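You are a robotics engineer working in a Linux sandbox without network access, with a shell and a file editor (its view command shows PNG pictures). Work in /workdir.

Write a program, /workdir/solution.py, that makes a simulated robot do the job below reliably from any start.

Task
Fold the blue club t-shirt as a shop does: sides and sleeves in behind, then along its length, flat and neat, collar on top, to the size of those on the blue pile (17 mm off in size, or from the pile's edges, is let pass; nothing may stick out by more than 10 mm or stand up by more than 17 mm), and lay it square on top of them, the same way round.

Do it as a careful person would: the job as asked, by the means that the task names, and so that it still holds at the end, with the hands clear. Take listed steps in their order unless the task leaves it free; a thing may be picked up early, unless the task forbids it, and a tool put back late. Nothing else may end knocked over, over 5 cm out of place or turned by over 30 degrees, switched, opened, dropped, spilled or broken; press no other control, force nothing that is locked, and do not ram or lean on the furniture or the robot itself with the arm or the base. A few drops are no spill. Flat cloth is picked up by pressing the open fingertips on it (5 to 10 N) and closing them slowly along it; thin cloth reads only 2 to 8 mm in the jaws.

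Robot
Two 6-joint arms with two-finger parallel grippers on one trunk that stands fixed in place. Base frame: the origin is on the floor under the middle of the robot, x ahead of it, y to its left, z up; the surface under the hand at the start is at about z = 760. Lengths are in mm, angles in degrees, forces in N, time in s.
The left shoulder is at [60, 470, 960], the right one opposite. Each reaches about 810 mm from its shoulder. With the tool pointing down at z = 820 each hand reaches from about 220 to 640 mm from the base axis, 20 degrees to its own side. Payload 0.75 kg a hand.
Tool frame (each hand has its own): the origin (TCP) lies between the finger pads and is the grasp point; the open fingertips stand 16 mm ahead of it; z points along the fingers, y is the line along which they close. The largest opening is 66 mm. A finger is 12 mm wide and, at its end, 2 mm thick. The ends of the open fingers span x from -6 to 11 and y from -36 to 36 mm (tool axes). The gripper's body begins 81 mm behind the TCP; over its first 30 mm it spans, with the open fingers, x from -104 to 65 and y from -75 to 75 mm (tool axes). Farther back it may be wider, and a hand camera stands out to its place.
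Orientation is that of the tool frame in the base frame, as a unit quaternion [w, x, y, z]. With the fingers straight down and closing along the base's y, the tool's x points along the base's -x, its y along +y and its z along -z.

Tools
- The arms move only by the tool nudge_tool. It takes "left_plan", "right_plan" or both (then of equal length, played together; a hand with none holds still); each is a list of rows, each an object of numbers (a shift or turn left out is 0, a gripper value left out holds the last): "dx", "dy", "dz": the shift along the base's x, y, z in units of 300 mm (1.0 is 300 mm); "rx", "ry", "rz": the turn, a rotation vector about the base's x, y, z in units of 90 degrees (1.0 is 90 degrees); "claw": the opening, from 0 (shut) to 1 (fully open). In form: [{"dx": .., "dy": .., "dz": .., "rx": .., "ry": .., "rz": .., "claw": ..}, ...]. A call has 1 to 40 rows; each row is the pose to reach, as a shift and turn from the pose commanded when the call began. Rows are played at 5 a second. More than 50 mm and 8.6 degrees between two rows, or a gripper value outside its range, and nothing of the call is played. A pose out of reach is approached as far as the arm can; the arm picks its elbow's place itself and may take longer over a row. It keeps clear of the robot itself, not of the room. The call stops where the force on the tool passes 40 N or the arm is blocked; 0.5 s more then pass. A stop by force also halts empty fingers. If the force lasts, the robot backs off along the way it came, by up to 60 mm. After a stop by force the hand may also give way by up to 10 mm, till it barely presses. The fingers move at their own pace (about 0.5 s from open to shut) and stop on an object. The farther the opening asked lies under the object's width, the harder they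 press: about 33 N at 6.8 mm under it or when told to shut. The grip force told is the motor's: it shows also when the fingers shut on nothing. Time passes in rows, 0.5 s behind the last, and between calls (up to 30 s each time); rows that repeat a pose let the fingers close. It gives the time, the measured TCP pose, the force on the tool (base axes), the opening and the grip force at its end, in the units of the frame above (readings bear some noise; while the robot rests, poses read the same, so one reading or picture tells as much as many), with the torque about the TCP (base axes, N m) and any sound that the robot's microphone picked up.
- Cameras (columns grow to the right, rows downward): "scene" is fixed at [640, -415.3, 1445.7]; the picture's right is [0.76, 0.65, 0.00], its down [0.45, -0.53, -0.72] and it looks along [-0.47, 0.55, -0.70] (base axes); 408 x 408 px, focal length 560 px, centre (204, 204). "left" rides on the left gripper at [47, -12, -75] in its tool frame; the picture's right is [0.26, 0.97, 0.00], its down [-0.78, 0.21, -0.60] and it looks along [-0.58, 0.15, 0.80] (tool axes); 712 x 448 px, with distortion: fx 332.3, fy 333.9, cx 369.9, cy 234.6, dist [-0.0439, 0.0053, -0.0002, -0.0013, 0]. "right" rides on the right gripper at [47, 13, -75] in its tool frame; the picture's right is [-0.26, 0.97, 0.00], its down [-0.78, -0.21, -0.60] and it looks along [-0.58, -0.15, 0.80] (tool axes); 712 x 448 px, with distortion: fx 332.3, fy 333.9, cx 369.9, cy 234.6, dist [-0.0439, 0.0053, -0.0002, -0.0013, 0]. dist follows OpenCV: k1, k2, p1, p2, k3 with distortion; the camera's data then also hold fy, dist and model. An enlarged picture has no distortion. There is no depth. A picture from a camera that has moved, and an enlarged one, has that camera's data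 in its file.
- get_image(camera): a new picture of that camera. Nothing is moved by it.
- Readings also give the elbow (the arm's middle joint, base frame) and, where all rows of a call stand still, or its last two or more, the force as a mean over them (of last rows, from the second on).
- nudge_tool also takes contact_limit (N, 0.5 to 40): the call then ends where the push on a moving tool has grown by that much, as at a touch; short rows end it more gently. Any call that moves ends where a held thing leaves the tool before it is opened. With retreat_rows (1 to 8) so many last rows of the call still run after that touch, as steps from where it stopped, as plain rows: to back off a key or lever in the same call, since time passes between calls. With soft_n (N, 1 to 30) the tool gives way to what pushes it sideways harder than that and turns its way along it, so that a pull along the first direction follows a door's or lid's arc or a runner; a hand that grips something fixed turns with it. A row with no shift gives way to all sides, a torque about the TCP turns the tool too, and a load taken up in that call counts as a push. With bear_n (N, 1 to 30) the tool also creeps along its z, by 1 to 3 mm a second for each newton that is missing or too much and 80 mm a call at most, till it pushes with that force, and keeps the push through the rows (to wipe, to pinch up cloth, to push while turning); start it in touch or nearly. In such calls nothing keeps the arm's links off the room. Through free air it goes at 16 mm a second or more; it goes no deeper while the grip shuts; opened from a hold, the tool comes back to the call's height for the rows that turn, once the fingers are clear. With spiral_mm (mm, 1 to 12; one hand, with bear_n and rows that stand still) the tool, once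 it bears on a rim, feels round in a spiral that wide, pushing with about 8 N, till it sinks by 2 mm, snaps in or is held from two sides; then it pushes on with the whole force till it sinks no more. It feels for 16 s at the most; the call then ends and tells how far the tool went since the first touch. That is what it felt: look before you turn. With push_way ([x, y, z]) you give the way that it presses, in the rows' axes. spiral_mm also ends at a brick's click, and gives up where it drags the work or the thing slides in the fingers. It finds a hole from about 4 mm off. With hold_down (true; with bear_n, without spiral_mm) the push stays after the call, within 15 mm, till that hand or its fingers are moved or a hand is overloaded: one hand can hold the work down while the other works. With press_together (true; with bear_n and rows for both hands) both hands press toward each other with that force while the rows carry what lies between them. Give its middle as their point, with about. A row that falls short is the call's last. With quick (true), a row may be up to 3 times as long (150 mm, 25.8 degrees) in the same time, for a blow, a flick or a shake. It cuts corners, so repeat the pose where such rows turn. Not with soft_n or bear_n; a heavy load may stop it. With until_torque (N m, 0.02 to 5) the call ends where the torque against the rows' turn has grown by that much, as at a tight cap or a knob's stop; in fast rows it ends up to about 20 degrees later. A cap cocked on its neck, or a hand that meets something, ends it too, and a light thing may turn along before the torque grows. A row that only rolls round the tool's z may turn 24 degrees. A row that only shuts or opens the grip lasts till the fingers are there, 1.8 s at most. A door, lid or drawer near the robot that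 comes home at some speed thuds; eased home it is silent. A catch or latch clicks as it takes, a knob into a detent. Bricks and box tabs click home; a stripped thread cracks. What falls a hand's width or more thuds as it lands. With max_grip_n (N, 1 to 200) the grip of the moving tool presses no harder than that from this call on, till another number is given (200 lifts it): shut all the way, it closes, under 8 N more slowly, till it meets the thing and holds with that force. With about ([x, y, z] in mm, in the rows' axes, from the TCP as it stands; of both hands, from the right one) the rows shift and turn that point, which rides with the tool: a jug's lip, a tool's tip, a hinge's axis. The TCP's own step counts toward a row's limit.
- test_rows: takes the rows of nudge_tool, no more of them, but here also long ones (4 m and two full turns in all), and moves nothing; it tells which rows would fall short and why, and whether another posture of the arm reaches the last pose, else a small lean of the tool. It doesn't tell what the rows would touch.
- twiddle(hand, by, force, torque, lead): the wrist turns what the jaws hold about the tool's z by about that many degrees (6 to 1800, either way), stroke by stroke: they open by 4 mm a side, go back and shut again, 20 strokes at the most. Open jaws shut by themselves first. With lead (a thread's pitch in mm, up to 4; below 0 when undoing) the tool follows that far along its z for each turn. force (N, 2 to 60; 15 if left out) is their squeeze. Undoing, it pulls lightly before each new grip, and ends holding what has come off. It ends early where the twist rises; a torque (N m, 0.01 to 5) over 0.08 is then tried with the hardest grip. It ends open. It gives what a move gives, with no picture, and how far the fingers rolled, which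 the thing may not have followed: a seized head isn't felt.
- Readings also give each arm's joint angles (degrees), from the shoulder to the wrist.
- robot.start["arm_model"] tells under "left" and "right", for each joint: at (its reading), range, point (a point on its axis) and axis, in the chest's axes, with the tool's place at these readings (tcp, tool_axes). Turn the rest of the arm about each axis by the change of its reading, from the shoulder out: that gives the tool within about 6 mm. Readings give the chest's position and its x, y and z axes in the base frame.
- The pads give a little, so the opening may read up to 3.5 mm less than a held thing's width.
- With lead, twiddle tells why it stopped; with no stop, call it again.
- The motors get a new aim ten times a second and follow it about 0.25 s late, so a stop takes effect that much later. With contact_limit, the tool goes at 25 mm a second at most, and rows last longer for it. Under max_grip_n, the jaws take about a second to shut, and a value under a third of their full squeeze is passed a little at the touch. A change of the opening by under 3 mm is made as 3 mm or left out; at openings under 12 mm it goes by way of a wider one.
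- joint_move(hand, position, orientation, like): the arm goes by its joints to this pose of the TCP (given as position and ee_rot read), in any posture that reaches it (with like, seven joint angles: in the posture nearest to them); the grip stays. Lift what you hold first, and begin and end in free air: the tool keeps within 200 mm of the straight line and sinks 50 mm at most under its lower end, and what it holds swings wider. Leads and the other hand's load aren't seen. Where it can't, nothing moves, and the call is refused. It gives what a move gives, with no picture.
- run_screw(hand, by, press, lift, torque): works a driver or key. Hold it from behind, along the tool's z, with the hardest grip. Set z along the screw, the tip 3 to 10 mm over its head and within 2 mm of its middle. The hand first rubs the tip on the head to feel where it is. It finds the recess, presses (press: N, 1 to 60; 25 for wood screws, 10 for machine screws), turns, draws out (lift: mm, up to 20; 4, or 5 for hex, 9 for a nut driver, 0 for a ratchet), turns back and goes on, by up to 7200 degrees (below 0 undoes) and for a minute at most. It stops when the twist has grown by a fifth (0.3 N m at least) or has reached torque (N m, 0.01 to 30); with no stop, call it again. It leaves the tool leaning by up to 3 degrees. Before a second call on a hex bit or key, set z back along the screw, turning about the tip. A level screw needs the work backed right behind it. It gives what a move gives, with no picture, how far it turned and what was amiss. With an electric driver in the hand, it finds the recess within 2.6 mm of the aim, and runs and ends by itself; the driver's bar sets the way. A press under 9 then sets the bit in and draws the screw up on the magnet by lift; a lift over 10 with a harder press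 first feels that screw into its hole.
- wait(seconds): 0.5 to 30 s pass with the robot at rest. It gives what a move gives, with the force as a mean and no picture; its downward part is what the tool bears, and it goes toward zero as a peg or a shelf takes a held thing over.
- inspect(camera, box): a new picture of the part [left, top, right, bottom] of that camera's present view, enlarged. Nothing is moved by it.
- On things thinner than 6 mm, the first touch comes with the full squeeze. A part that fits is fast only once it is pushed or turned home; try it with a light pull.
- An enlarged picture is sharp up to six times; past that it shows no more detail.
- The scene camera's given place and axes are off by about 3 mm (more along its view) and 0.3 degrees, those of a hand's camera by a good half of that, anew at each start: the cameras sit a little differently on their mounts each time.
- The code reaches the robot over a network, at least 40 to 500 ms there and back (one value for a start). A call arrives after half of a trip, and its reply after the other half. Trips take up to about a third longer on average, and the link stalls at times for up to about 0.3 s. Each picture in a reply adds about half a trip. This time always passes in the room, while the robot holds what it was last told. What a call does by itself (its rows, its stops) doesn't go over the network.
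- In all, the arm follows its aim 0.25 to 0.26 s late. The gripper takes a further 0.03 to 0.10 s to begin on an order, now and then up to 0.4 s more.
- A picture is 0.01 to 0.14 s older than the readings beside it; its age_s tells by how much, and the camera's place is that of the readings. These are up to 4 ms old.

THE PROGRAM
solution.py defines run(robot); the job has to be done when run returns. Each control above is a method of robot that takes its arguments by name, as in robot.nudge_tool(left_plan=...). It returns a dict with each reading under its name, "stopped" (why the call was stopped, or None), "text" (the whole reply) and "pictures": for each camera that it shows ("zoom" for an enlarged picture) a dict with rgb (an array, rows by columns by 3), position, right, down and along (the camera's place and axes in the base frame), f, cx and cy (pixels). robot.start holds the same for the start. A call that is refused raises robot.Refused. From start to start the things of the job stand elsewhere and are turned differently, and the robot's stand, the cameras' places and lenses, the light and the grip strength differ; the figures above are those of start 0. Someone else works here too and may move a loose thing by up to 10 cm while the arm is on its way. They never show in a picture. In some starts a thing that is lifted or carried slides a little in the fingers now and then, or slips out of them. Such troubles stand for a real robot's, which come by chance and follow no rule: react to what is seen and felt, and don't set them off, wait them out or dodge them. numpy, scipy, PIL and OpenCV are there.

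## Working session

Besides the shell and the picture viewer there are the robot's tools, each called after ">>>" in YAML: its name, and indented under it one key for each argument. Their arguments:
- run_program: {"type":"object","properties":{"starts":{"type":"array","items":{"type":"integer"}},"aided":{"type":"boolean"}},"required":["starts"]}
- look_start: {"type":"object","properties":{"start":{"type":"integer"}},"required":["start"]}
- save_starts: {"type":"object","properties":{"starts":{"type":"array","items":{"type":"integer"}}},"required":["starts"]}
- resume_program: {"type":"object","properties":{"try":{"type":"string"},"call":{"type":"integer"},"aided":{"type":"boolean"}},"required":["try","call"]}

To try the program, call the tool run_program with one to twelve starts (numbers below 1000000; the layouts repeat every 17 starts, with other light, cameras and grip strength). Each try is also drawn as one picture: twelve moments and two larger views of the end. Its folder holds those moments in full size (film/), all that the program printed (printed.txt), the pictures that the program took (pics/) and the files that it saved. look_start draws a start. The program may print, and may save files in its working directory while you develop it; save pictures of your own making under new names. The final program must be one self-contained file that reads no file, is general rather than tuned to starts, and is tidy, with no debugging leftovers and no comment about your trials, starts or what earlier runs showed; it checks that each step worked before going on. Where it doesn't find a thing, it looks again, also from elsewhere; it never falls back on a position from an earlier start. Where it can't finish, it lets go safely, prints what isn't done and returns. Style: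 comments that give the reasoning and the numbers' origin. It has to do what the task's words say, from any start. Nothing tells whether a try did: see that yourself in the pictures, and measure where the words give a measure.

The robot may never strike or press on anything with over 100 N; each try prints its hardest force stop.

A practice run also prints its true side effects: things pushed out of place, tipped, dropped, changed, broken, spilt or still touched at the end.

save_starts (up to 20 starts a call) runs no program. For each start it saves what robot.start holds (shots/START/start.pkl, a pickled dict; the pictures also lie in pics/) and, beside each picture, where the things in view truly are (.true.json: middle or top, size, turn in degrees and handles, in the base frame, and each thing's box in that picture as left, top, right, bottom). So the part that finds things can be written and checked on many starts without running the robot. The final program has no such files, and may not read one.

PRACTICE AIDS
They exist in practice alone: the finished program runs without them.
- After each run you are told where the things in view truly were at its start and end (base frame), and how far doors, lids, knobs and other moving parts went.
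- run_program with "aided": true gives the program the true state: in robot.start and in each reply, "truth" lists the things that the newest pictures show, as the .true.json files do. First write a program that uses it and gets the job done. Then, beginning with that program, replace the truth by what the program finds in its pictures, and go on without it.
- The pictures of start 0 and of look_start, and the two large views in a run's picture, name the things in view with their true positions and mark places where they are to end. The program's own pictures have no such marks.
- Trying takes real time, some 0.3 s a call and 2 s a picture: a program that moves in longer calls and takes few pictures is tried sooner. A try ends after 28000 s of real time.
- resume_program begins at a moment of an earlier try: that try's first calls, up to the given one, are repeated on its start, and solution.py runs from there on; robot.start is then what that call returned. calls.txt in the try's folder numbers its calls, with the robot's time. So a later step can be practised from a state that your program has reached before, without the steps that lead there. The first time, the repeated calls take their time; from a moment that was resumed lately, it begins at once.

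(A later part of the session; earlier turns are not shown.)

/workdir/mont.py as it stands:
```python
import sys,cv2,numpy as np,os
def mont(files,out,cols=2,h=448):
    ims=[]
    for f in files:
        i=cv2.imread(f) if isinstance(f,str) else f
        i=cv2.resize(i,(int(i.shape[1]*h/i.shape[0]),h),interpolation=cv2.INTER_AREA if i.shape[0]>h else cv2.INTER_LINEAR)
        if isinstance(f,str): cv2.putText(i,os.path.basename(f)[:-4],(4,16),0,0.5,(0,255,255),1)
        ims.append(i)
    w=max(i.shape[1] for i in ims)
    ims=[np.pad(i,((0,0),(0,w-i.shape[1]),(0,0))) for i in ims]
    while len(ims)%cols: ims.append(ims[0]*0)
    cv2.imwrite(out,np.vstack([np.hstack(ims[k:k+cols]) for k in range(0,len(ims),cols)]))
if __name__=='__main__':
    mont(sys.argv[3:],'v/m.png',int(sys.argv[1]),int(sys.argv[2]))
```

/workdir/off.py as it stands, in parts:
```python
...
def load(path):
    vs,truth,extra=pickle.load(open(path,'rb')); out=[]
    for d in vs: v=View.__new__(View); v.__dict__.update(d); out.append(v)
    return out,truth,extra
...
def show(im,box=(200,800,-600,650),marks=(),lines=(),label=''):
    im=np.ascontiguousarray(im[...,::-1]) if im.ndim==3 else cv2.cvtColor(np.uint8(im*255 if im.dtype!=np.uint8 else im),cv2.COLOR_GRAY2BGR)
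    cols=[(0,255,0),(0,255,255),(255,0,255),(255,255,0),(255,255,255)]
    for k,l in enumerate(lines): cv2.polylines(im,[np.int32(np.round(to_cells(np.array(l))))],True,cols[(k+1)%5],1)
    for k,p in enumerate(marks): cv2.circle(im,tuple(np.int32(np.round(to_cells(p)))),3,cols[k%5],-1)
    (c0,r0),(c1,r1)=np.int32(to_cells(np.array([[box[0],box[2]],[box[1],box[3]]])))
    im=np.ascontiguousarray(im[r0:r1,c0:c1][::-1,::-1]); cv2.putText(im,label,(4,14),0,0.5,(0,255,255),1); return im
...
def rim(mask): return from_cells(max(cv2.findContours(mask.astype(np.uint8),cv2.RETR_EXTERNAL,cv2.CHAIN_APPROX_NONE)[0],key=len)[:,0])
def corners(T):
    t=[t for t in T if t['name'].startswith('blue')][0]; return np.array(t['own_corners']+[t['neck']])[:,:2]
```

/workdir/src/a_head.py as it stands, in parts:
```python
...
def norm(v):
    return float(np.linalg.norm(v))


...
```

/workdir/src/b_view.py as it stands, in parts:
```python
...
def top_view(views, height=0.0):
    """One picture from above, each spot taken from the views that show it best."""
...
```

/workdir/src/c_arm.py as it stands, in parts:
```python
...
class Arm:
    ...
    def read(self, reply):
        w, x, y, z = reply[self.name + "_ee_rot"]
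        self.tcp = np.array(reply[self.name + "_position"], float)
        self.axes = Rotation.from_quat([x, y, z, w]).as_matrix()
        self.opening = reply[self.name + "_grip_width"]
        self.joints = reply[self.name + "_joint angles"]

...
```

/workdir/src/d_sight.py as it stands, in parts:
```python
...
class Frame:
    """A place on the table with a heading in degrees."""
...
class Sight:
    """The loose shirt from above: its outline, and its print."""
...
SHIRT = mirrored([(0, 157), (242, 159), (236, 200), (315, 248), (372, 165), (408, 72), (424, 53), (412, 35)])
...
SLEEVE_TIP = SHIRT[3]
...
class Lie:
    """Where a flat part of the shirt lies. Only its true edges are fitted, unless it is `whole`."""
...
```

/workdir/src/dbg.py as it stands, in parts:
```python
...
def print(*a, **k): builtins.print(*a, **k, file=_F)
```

View /workdir/v/a.png

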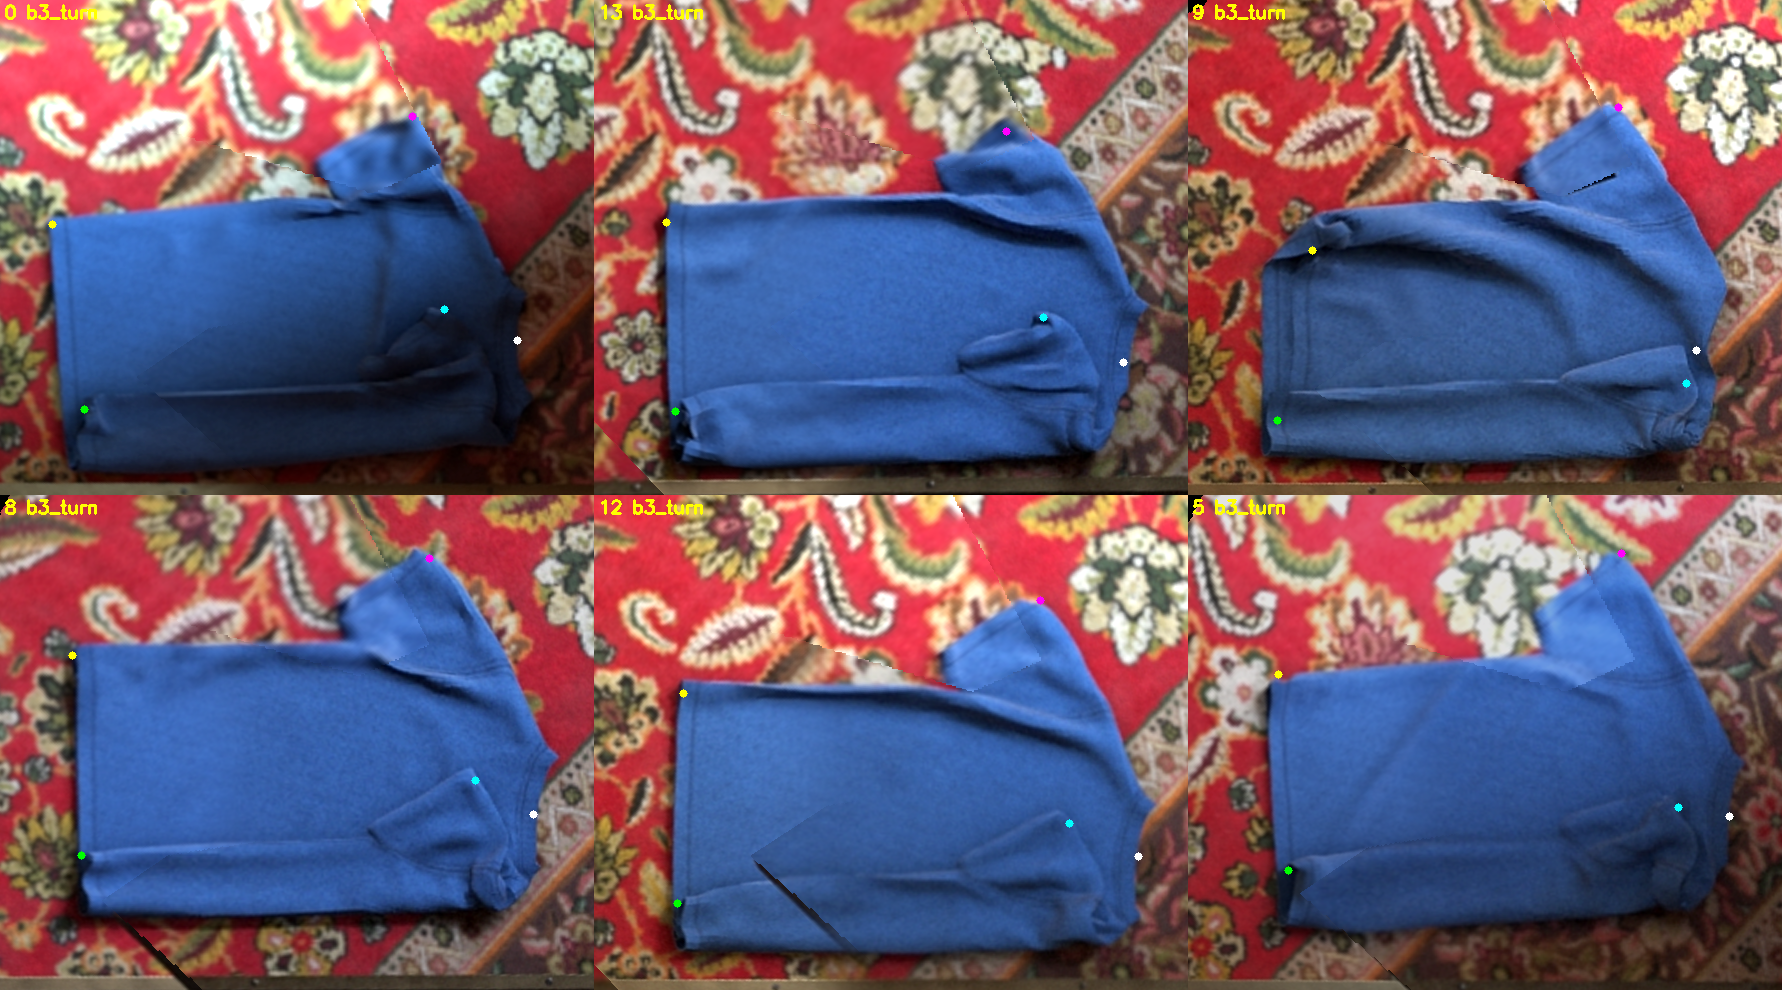

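```bash
cd /workdir && grep -B3 'DBG pinch' runs/031_start13/log.txt | grep '^   #' | cut -c1-200 | head -40; cat > t18.py <<'E'
exec(open('off.py').read())
ims=[]
for f in sys.argv[1:]:
    V,T,e=load(f); pile=Frame(*e['pile']); s=Sight(V,pile)
    part = np.vstack([[(120, 158)], SHIRT[1:6], [(400, 30), (330, 10), (215, 85)]])
    lie, side = min(((Lie(s, part * (1, side)), side) for side in (1, -1)), key=lambda k: k[0].misfit)
    im,_=top_view(V,6)
    ims.append(show(im,(e['edge']-40,e['edge']+440,-520,150),corners(T),[lie.frame(SHIRT),rim(s.cloth)],f"{f[5:-6]} {lie.misfit:.1f} {side}"))
mont(ims,'v/m.png',4,ims[0].shape[0])
E
python3 t18.py runs/031_start3/b2_diag.views runs/031_start15/b2_diag.views runs/031_start5/b0_open.views runs/031_start7/b2_open.views runs/031_start15/b3_open.views runs/031_start13/b4_open.views runs/031_start8/b0_open.views runs/031_start13/b3_turn.views runs/031_start0/b0_open.views runs/031_start3/b0_open.views runs/031_start7/b1_open.views runs/031_start2/b2_open.views
```

```text
   #10 t=33.0 real=11 n=2  r:[517.8, -24.7, 798.5] w=42.1 F=[-6.8, -4.8, 2.5] 
   #11 t=34.1 real=12 n=2  r:[517.9, -23.3, 783.2] w=42.1 F=[-13.8, -11.9, 4.9] 
   #12 t=35.1 real=16 n=1  r:[517.5, -22.2, 783.4] w=4.7 F=[-13.9, -11.7, 3.7] 
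   #23 t=57.8 real=11 n=2  r:[463.9, -254.4, 800.4] w=42.1 F=[-8.5, -3.9, 2.4] 
   #24 t=58.8 real=12 n=2  r:[466.3, -255.2, 780.7] w=42.1 F=[-8.3, -3.0, 1.9] 
   #25 t=60.6 real=23 n=1  r:[467.0, -255.6, 780.8] w=2.2 F=[-3.9, -1.8, 1.0] 
   #37 t=89.5 real=7 n=2  l:[430.2, -31.3, 789.4] w=36.4 F=[-11.0, 12.9, 2.9] r:[482.8, -506.0, 797.9] w=36.4 F=[-7.7, 1.5, 2.1] 
   #38 t=90.6 real=7 n=2  l:[430.6, -32.5, 772.8] w=36.4 F=[-9.3, 10.9, 2.6] r:[486.8, -506.5, 779.6] w=36.4 F=[-8.5, 0.4, 4.4] 
   #39 t=92.2 real=19 n=1  l:[431.1, -33.5, 772.6] w=2.9 F=[-10.9, 14.6, 3.2] r:[487.5, -507.2, 779.6] w=3.2 F=[-6.0, 1.1, 3.3] 
   #51 t=124.0 real=2 n=2  l:[357.7, 70.5, 793.3] w=33.8 F=[-6.6, 8.4, 2.1] r:[589.8, -152.3, 795.3] w=59.8 F=[-7.7, -5.5, 1.8] 
   #52 t=125.2 real=5 n=2  l:[359.7, 67.7, 778.1] w=33.8 F=[-6.9, 8.8, 6.2] r:[589.2, -150.4, 777.8] w=59.8 F=[-14.1, -9.7, 5.6] 
   #53 t=127.6 real=21 n=1  l:[359.9, 67.0, 777.3] w=2.9 F=[-5.2, 8.4, 4.9] r:[589.9, -148.4, 777.8] w=4.7 F=[5.9, 2.4, 2.5] 
   #65 t=161.8 real=3 n=2  l:[541.2, 50.0, 785.0] w=33.8 F=[2.6, -3.6, 1.1] r:[628.2, -295.0, 799.3] w=60.5 F=[-17.7, -5.3, 1.8] 
   #66 t=162.8 real=3 n=2  l:[539.8, 51.2, 768.8] w=33.8 F=[-7.1, 4.5, 5.1] r:[631.7, -293.7, 779.0] w=60.5 F=[-17.6, -5.6, 3.6] 
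   #67 t=168.5 real=47 n=1  l:[540.0, 50.8, 768.7] w=2.5 F=[-7.5, 5.6, 5.1] r:[633.2, -294.3, 778.6] w=4.0 F=[-7.2, -0.9, 2.0] 
   #79 t=202.1 real=1 n=2  l:[599.9, 16.7, 778.1] w=33.5 F=[-12.9, 9.1, 5.0] r:[638.6, -325.0, 798.0] w=59.8 F=[-17.9, -5.5, 1.1] 
   #80 t=203.1 real=4 n=2  l:[599.8, 16.6, 764.3] w=33.8 F=[-12.5, 7.9, 8.4] r:[638.7, -325.0, 778.2] w=59.8 F=[-17.4, -5.4, 3.8] 
   #81 t=208.7 real=34 n=1  l:[598.9, 13.7, 764.8] w=2.2 F=[-0.9, 0.9, 4.6] r:[639.8, -324.9, 778.4] w=3.6 F=[-12.4, -2.8, 3.9] 
   #95 t=246.4 real=3 n=2  r:[581.8, -14.7, 789.0] w=42.1 F=[-13.0, -11.9, 3.2] 
   #96 t=247.5 real=6 n=2  r:[583.4, -13.0, 777.9] w=42.1 F=[-12.3, -12.0, 7.0] 
   #97 t=249.3 real=11 n=1  r:[585.2, -11.5, 777.9] w=2.9 F=[-0.4, 0.4, 3.3] 
   #108 t=272.3 real=1 n=2  r:[343.3, -60.5, 799.3] w=42.1 F=[-6.3, -7.6, 0.3] 
   #109 t=273.4 real=4 n=2  r:[344.5, -59.3, 780.3] w=42.1 F=[-6.1, -9.9, 3.9] 
   #110 t=279.0 real=29 n=1  r:[345.9, -58.1, 780.0] w=4.0 F=[-1.3, -0.3, 3.9] 
   #122 t=306.6 real=3 n=2  l:[360.8, -42.9, 792.1] w=36.0 F=[-9.5, 15.8, 1.8] r:[484.1, -497.4, 799.0] w=36.4 F=[-8.5, -0.1, 2.3] 
   #123 t=307.6 real=4 n=2  l:[360.4, -42.2, 774.4] w=36.0 F=[-9.2, 16.0, 4.9] r:[486.0, -497.2, 780.5] w=36.4 F=[-8.3, 0.4, 2.6] 
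   #124 t=308.6 real=5 n=1  l:[359.4, -44.9, 773.5] w=2.5 F=[-9.7, 15.1, 3.2] r:[487.5, -497.1, 780.0] w=3.2 F=[-2.5, 0.7, 1.9] 
```

View /workdir/v/m.png

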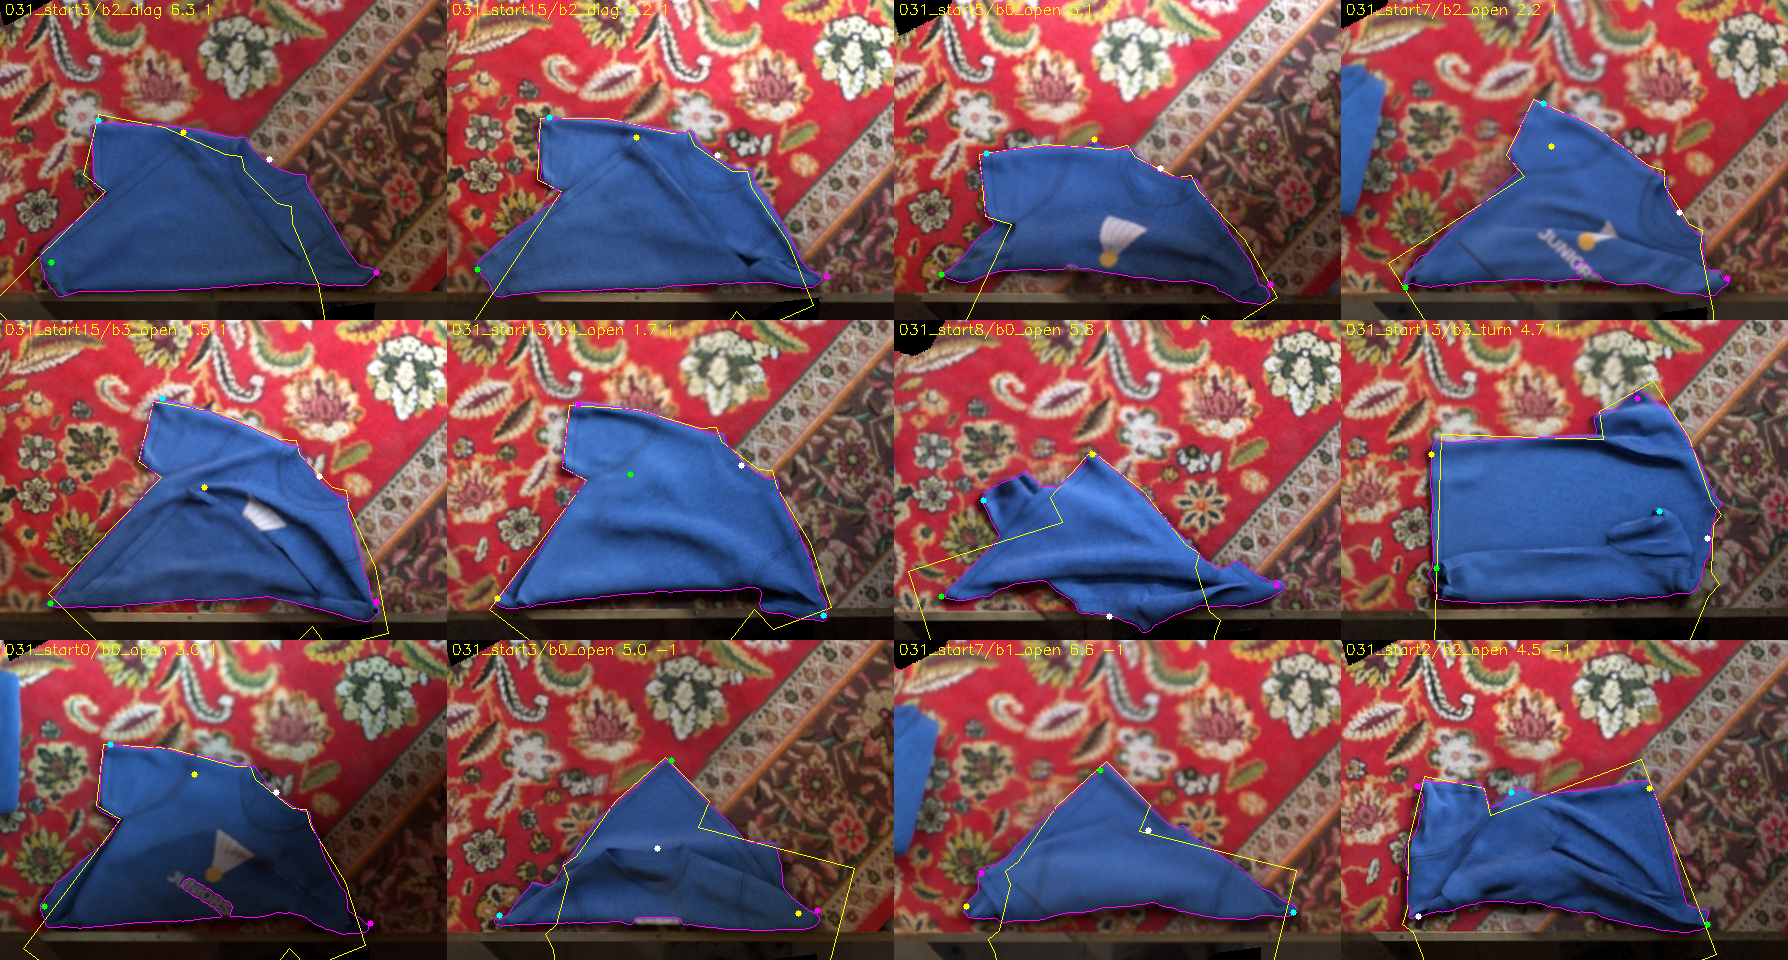

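```bash
cd /workdir && sed -n '/^state b0_open/,/^state b2_turn/p' runs/031_start9/log.txt | cut -c1-60 | grep '^   #' | awk '{split($2,a,"="); printf "%s %s dt=%.1f %s %s | ", $1,$2,a[2]-p,$3,$4; p=a[2]} END{print ""}' | fold -w 220
cat > t19.py <<'E'
exec(open('off.py').read())
A = np.vstack([[(120, 158)], SHIRT[1:6], [(400, 30), (330, 10), (215, 85)]])
B = np.vstack([SHIRT[1:8], SHIRT[8:11], [(380,-60),(330, 10), (260, 110)]])
R=[]
fs=sorted(glob.glob('runs/03[01]_start*/b*_open.views')+glob.glob('runs/03[01]_start*/b*_diag.views')+glob.glob('runs/03[01]_start*/b*_line.views')[::3]+glob.glob('runs/029_start*/*open.views'))
for f in fs:
    V,T,e=load(f); pile=Frame(*e['pile']); s=Sight(V,pile); c=corners(T); row=[]
    for part in (A,B):
        t=time.time()
        lie, side = min(((Lie(s, part * (1, side)), side) for side in (1, -1)), key=lambda k: k[0].misfit)
        err=min(norm(lie.frame(SLEEVE_TIP*(1,side))-c[k]) for k in (2,3)); e2=norm(lie.frame((410,0))-c[4])
        row+=[lie.misfit,side,lie.frame.angle,err,e2]
    print(f[5:-6].ljust(24),np.round(row,1), round(time.time()-t,2)); R.append(row)
E
python3 t19.py
```

```text
#47 t=126.8 dt=126.8 real=6 n=15 | #49 t=129.0 dt=2.2 real=1 n=1 | #50 t=130.1 dt=1.1 real=1 n=2 | #51 t=131.2 dt=1.1 real=5 n=2 | #52 t=136.9 dt=5.7 real=58 n=1 | #53 t=141.0 dt=4.1 real=42 n=17 | #54 t=145.6 dt=4.6 rea
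l=35 n=19 | #55 t=146.7 dt=1.1 real=8 n=1 | #56 t=148.0 dt=1.3 real=9 n=3 | #57 t=151.7 dt=3.7 real=4 n=14 | #60 t=157.6 dt=5.9 real=3 n=13 | #62 t=159.6 dt=2.0 real=2 n=2 | #63 t=160.7 dt=1.1 real=6 n=2 | #64 t=161.8 dt
=1.1 real=8 n=2 | #65 t=167.5 dt=5.7 real=42 n=1 | #66 t=172.5 dt=5.0 real=34 n=21 | #67 t=177.1 dt=4.6 real=32 n=19 | #68 t=178.2 dt=1.1 real=7 n=1 | #69 t=179.5 dt=1.3 real=6 n=3 | #70 t=183.2 dt=3.7 real=6 n=14 | #73 
t=191.9 dt=8.7 real=5 n=26 | #76 t=194.9 dt=3.0 real=2 n=2 | #77 t=196.1 dt=1.2 real=5 n=2 | #78 t=197.3 dt=1.2 real=6 n=2 | #79 t=198.4 dt=1.1 real=8 n=1 | #80 t=202.4 dt=4.0 real=27 n=16 | #81 t=207.2 dt=4.8 real=27 n=
19 | #82 t=208.3 dt=1.1 real=5 n=1 | #83 t=209.6 dt=1.3 real=5 n=3 | #84 t=216.4 dt=6.8 real=5 n=27 | #87 t=226.9 dt=10.5 real=5 n=17 | #90 t=229.9 dt=3.0 real=1 n=2 | #91 t=231.1 dt=1.2 real=2 n=2 | #92 t=232.1 dt=1.0 r
eal=6 n=2 | #93 t=234.6 dt=2.5 real=18 n=1 | #94 t=239.7 dt=5.1 real=32 n=21 | #95 t=245.8 dt=6.1 real=37 n=26 | #96 t=247.1 dt=1.3 real=8 n=1 | #97 t=248.4 dt=1.3 real=5 n=3 | #98 t=253.9 dt=5.5 real=4 n=23 | 
029_start0/b0_open       [ 1.4 -1.  43.2 12.3 11.6  1.8 -1.  45.2  9.3  8.8] 1.96
029_start0/b1_open       [  6.   -1.   86.8 231.6 387.5   6.9   1.  154.7  62.1 225.9] 1.96
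029_start0/b2_open       [  1.7   1.  325.1  13.6  10.8   3.7   1.  320.9  11.1   1.9] 1.95
029_start1/b0_open       [  6.4   1.  282.5 267.5 140.    6.9  -1.   56.6 238.9 383.4] 2.14
029_start1/b1_open       [  7.    1.   32.6 301.7 304.    5.3  -1.  205.9 316.3 152.8] 2.01
029_start1/b2_open       [  7.2  -1.   73.   86.7 366.4   7.1   1.  182.5 103.  298.2] 2.17
029_start1/b3_open       [  6.4  -1.   -1.9  50.9 325.5   5.6  -1.  206.  306.2 158.5] 2.04
029_start12/b0_open      [ 1.1 -1.  40.3  9.6  3.   1.4 -1.  41.   8.   2.4] 2.14
029_start12/b1_open      [  1.3   1.  316.   14.6  10.    1.6   1.  315.3  12.3   8.3] 2.07
029_start16/b0_open      [ 1.3 -1.  44.9 12.4  6.2  1.4 -1.  46.1  9.6  5. ] 1.97
029_start16/b1_open      [  1.3   1.  319.5  16.3   8.7   1.7   1.  318.1  13.3   7.8] 1.96
029_start2/b0_open       [ 1.4 -1.  39.4 11.9  8.6  2.  -1.  39.8 10.6  7.6] 1.95
029_start2/b1_open       [  6.7   1.  143.7  70.4 225.    6.7  -1.   14.3  26.3 226.8] 2.18
029_start2/b2_open       [  5.8  -1.   67.  158.2 281.7   5.5  -1.   68.7 156.4 278.6] 2.07
029_start2/b3_open       [  1.4   1.  316.3  15.1   7.1   1.9   1.  316.7  15.    6.5] 1.96
029_start3/b0_open       [ 1.2 -1.  39.5 15.1  5.8  1.8 -1.  39.9 14.4  6.2] 2.07
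029_start3/b1_open       [  5.2  -1.   83.7 157.9 393.1   6.1   1.  160.6  41.4 237.8] 2.36
029_start3/b2_open       [  7.9   1.  287.4  90.1  80.2   7.4   1.  149.   34.4 222.9] 1.98
029_start3/b3_open       [  7.1   1.  302.2  12.6  12.5   3.5   1.  304.2  14.6   6.7] 2.02
029_start5/b0_open       [ 1.2 -1.  40.2 15.   5.4  1.6 -1.  40.5 13.9  4.7] 2.32
029_start5/b1_open       [  5.7   1.  292.  112.2  66.1   8.3  -1.   60.6  65.1 397.4] 2.35
029_start5/b2_open       [  5.    1.  304.8 145.7 129.6   6.    1.   37.3 317.9 354.6] 1.93
029_start5/b3_open       [  5.5  -1.   87.1 181.4 375.9   6.8   1.  147.8  94.2 241.5] 2.07
029_start5/b4_open       [  4.6  -1.   85.4 190.5 389.4   5.6  -1.   83.8 188.7 393.9] 2.04
029_start8/b0_open       [ 1.9 -1.  40.4 14.7  8.4  2.2 -1.  40.8 13.2  7.1] 1.95
029_start8/b1_open       [  1.7   1.  324.   14.3   8.2   2.2   1.  323.9  13.2   7.7] 2.1
029_start9/b0_open       [ 1.6 -1.  39.6 13.6  7.3  2.1 -1.  39.9 12.5  6.4] 1.94
029_start9/b2_open       [  5.7  -1.  126.  291.7 143.3   5.4  -1.   32.6 333.5 266.8] 2.09
029_start9/b4_open       [ 5.2 -1.  81.  21.2 48.5  6.  -1.  72.9 10.7 32.4] 1.94
030_start0/b0_open       [  1.6   1.  317.8  13.   12.4   1.9   1.  315.5   9.6   8.2] 1.95
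030_start0/b2_open       [ 1.3 -1.  34.3 15.8 12.5  2.1 -1.  38.3  9.7  4.3] 1.95
030_start0/b3_line       [  6.9  -1.  214.8  15.3 101.1   6.   -1.   14.5 133.2 152.6] 1.92
030_start0/b3_open       [  5.5   1.  330.8 322.8 212.    5.5   1.  331.6 321.5 214.3] 1.96
030_start1/b0_open       [  5.6   1.  241.1 334.3 129.2   5.6   1.  243.6 336.8 136.5] 1.93
030_start1/b1_open       [  9.7  -1.   76.9 292.6 210.5   6.5   1.  329.2 152.6 138.6] 1.96
030_start1/b2_line       [  4.9  -1.  221.9  79.6  85.8   6.3  -1.   17.4 119.1 128.6] 2.15
030_start1/b2_open       [  4.9  -1.  118.1 315.1 135.9   5.5   1.  245.1 332.9 133.1] 1.99
030_start12/b0_line      [  4.4  -1.  224.   86.4  91.7   5.4   1.    3.1  17.    2.9] 2.16
030_start12/b0_open      [  1.4   1.  315.6  15.3  12.9   1.7   1.  312.8  12.2   9.3] 2.12
030_start13/b0_open      [  1.1   1.  319.8  12.2  18.4   2.    1.  317.   10.9  10.9] 2.11
030_start15/b0_line      [  6.5   1.  323.7 197.8 180.6   6.3   1.  324.1 197.6 180.6] 2.01
030_start15/b0_open      [  5.2  -1.   24.5 253.5 173.5   5.3  -1.   23.3 251.  176.2] 1.97
030_start15/b1_open      [  1.6   1.  321.6  15.7  12.7   1.9   1.  319.1  11.8   8.7] 1.94
030_start16/b0_line      [  6.4   1.  331.3   8.8  79.    6.5   1.  338.6  14.3  84.9] 2.12
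030_start16/b0_open      [  4.3   1.  325.7  17.8 146.8   7.    1.  302.9   7.3  78. ] 2.01
030_start16/b1_open      [  1.6   1.  317.9  17.4   9.3   1.8   1.  316.9  14.9   9.4] 2.36
030_start2/b0_open       [  1.2   1.  316.   12.   11.2   1.7   1.  314.7  11.    9.5] 1.96
030_start3/b0_open       [  1.5   1.  317.9  15.2   8.5   2.    1.  317.5  13.7   8. ] 1.93
030_start5/b0_open       [  1.7   1.  316.5  11.7   9.1   1.9   1.  315.7  10.3   8.6] 1.97
030_start7/b0_open       [  5.4   1.  242.2 316.9 143.6   5.4   1.  243.5 318.3 147.3] 1.95
030_start7/b1_open       [  5.8   1.  312.1 186.3 229.6   7.3   1.  148.7 248.3 116.6] 1.94
030_start7/b2_line       [  6.1   1.  350.1   9.1  20.9   5.9   1.  345.   11.8   6.2] 2.06
030_start7/b2_open       [  7.4  -1.  211.6 174.9  98.4   5.7   1.  333.   10.3   6.4] 2.36
030_start8/b0_open       [  4.8  -1.  118.7 324.3 129.    5.1  -1.  117.1 325.7 133.7] 2.07
030_start8/b1_open       [  5.3  -1.  113.4 331.3 124.1   5.8   1.  326.8 319.9 205.5] 2.19
030_start8/b2_line       [  7.2   1.  321.4 135.7  68.4   7.1  -1.   16.3  87.2 106.9] 2.34
030_start8/b2_open       [  1.4   1.  318.3   9.7   9.6   2.    1.  316.8   6.4   6.6] 2.22
030_start9/b0_open       [  5.6  -1.  114.4 330.1 133.8   5.7   1.  329.5 318.5 203. ] 2.1
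030_start9/b1_open       [ 3.1 -1.  36.2 20.7  8.2  2.2 -1.  34.7 16.8  6.4] 2.22
030_start9/b2_line       [  6.8  -1.  190.2  27.4  34.2   4.1  -1.  188.9   3.7   5.5] 2.27
030_start9/b2_open       [  1.8   1.  316.4  11.3   7.6   1.8   1.  313.9   7.4   2.7] 2.23
031_start0/b0_open       [  3.    1.  322.5  11.    6.3   1.9   1.  323.6  11.3   4.2] 1.96
031_start1/b0_open       [ 1.3 -1.  36.6 19.6 14.4  2.1 -1.  37.9 17.  12.2] 2.03
031_start1/b1_line       [  4.6  -1.  216.4  21.7 103.7   7.    1.  180.5 143.6 211.2] 1.96
031_start1/b1_open       [  1.7   1.  314.2   7.7  13.7   1.8   1.  310.8   4.9   5.4] 1.94
031_start12/b0_open      [  1.2   1.  318.   14.8  11.3   1.6   1.  315.8  11.3   8.4] 2.03
031_start13/b0_line      [  7.8  -1.  200.1 101.2 117.3   5.6  -1.  202.1 103.3 110.9] 2.01
031_start13/b0_open      [  2.3   1.  313.    9.6   9.3   2.5   1.  316.2   9.    9.8] 1.99
031_start13/b4_open      [  1.7   1.  322.4  13.9  14.2   1.7   1.  320.6  12.   10.1] 2.08
031_start15/b0_open      [  7.9   1.  140.   70.6  29.    6.2  -1.   16.7  26.7   4.8] 2.47
031_start15/b1_line      [  5.3  -1.  204.4  18.9  10.4   3.9   1.  341.2  69.8  72.8] 2.03
031_start15/b1_open      [  4.9  -1.  117.6 321.6 151.6   5.   -1.  117.1 321.8 152.9] 1.98
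031_start15/b2_diag      [  4.2   1.  325.5  14.1   9.6   1.6   1.  327.   13.8   5.7] 2.04
031_start15/b3_open      [  1.5   1.  315.4  15.3   9.2   1.6   1.  313.5  11.4   6.8] 2.0
031_start16/b0_line      [  7.2  -1.  206.4 137.5 106.    4.9   1.  175.   91.7 184.3] 2.2
031_start16/b0_open      [  1.6   1.  323.6  17.    9.7   2.    1.  324.5  18.    8.2] 2.06
031_start2/b0_open       [  8.1   1.  323.9 108.6  86.6   7.8  -1.  194.2  52.5 109.3] 2.03
031_start2/b1_line       [  6.8   1.  168.1 167.7 285.6   6.7  -1.  201.4 258.9 162. ] 2.05
031_start2/b1_open       [  6.3   1.  267.1  61.8  35.4   6.5   1.  142.5 195.1 232.3] 2.06
031_start2/b2_open       [  4.5  -1.  110.7  16.9  56.    7.    1.    2.1 121.5 276.9] 2.16
031_start3/b0_open       [  5.   -1.   75.7 322.9 162.4   4.8  -1.   71.8 317.7 166.6] 1.97
031_start3/b1_line       [  5.4  -1.  194.1  19.1  13.    2.9  -1.  191.9  17.1   7.7] 2.26
031_start3/b1_open       [  5.3  -1.  115.1 350.2 146.5   5.8   1.  331.  336.7 272.9] 2.26
031_start3/b2_diag       [  6.3   1.  314.5   8.4  45.4   2.2   1.  327.1  10.4   4.6] 1.94
031_start5/b0_open       [  5.1   1.  334.5  11.3   7.5   2.4   1.  334.5  10.5   6.7] 2.01
031_start5/b1_line       [  2.9   1.   46.4  16.7 132.8   6.    1.  172.8 297.9 189.2] 2.05
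031_start5/b1_open       [ 1.2 -1.  40.  14.3  4.1  1.7 -1.  40.  13.9  3.6] 2.0
031_start5/b2_open       [  2.4   1.  316.9  14.9  15.9   3.4   1.  311.5   6.5   1.2] 2.05
031_start7/b0_open       [  7.7   1.  296.3 155.3 108.4   6.9  -1.  204.5  74.5  70.7] 2.13
031_start7/b1_open       [  6.6  -1.   76.3 251.7 242.7   7.2  -1.   60.5 268.7 248.8] 2.0
031_start7/b2_line       [  7.1   1.  331.3 131.6  82.9   6.    1.  172.4 106.2 256. ] 1.99
031_start7/b2_open       [  2.2   1.  302.3  15.9  11.3   1.8   1.  301.4  14.    9. ] 1.99
031_start8/b0_open       [  5.8   1.  287.3 178.2 143.1   5.5  -1.  162.8  14.4  10.1] 2.19
031_start8/b1_open       [  1.6   1.  316.   11.4  16.7   1.9   1.  313.1   8.7   9.5] 2.09
031_start9/b0_line       [  6.3  -1.  209.3  38.9 126.7   4.7   1.  357.7  46.    4.5] 2.13
031_start9/b0_open       [  8.6   1.  304.1 169.   85.8   7.3   1.  333.   78.5  33.5] 2.06
031_start9/b1_open       [  1.9   1.  322.7  12.9  11.7   1.8   1.  318.3   5.8   2.4] 1.97
```

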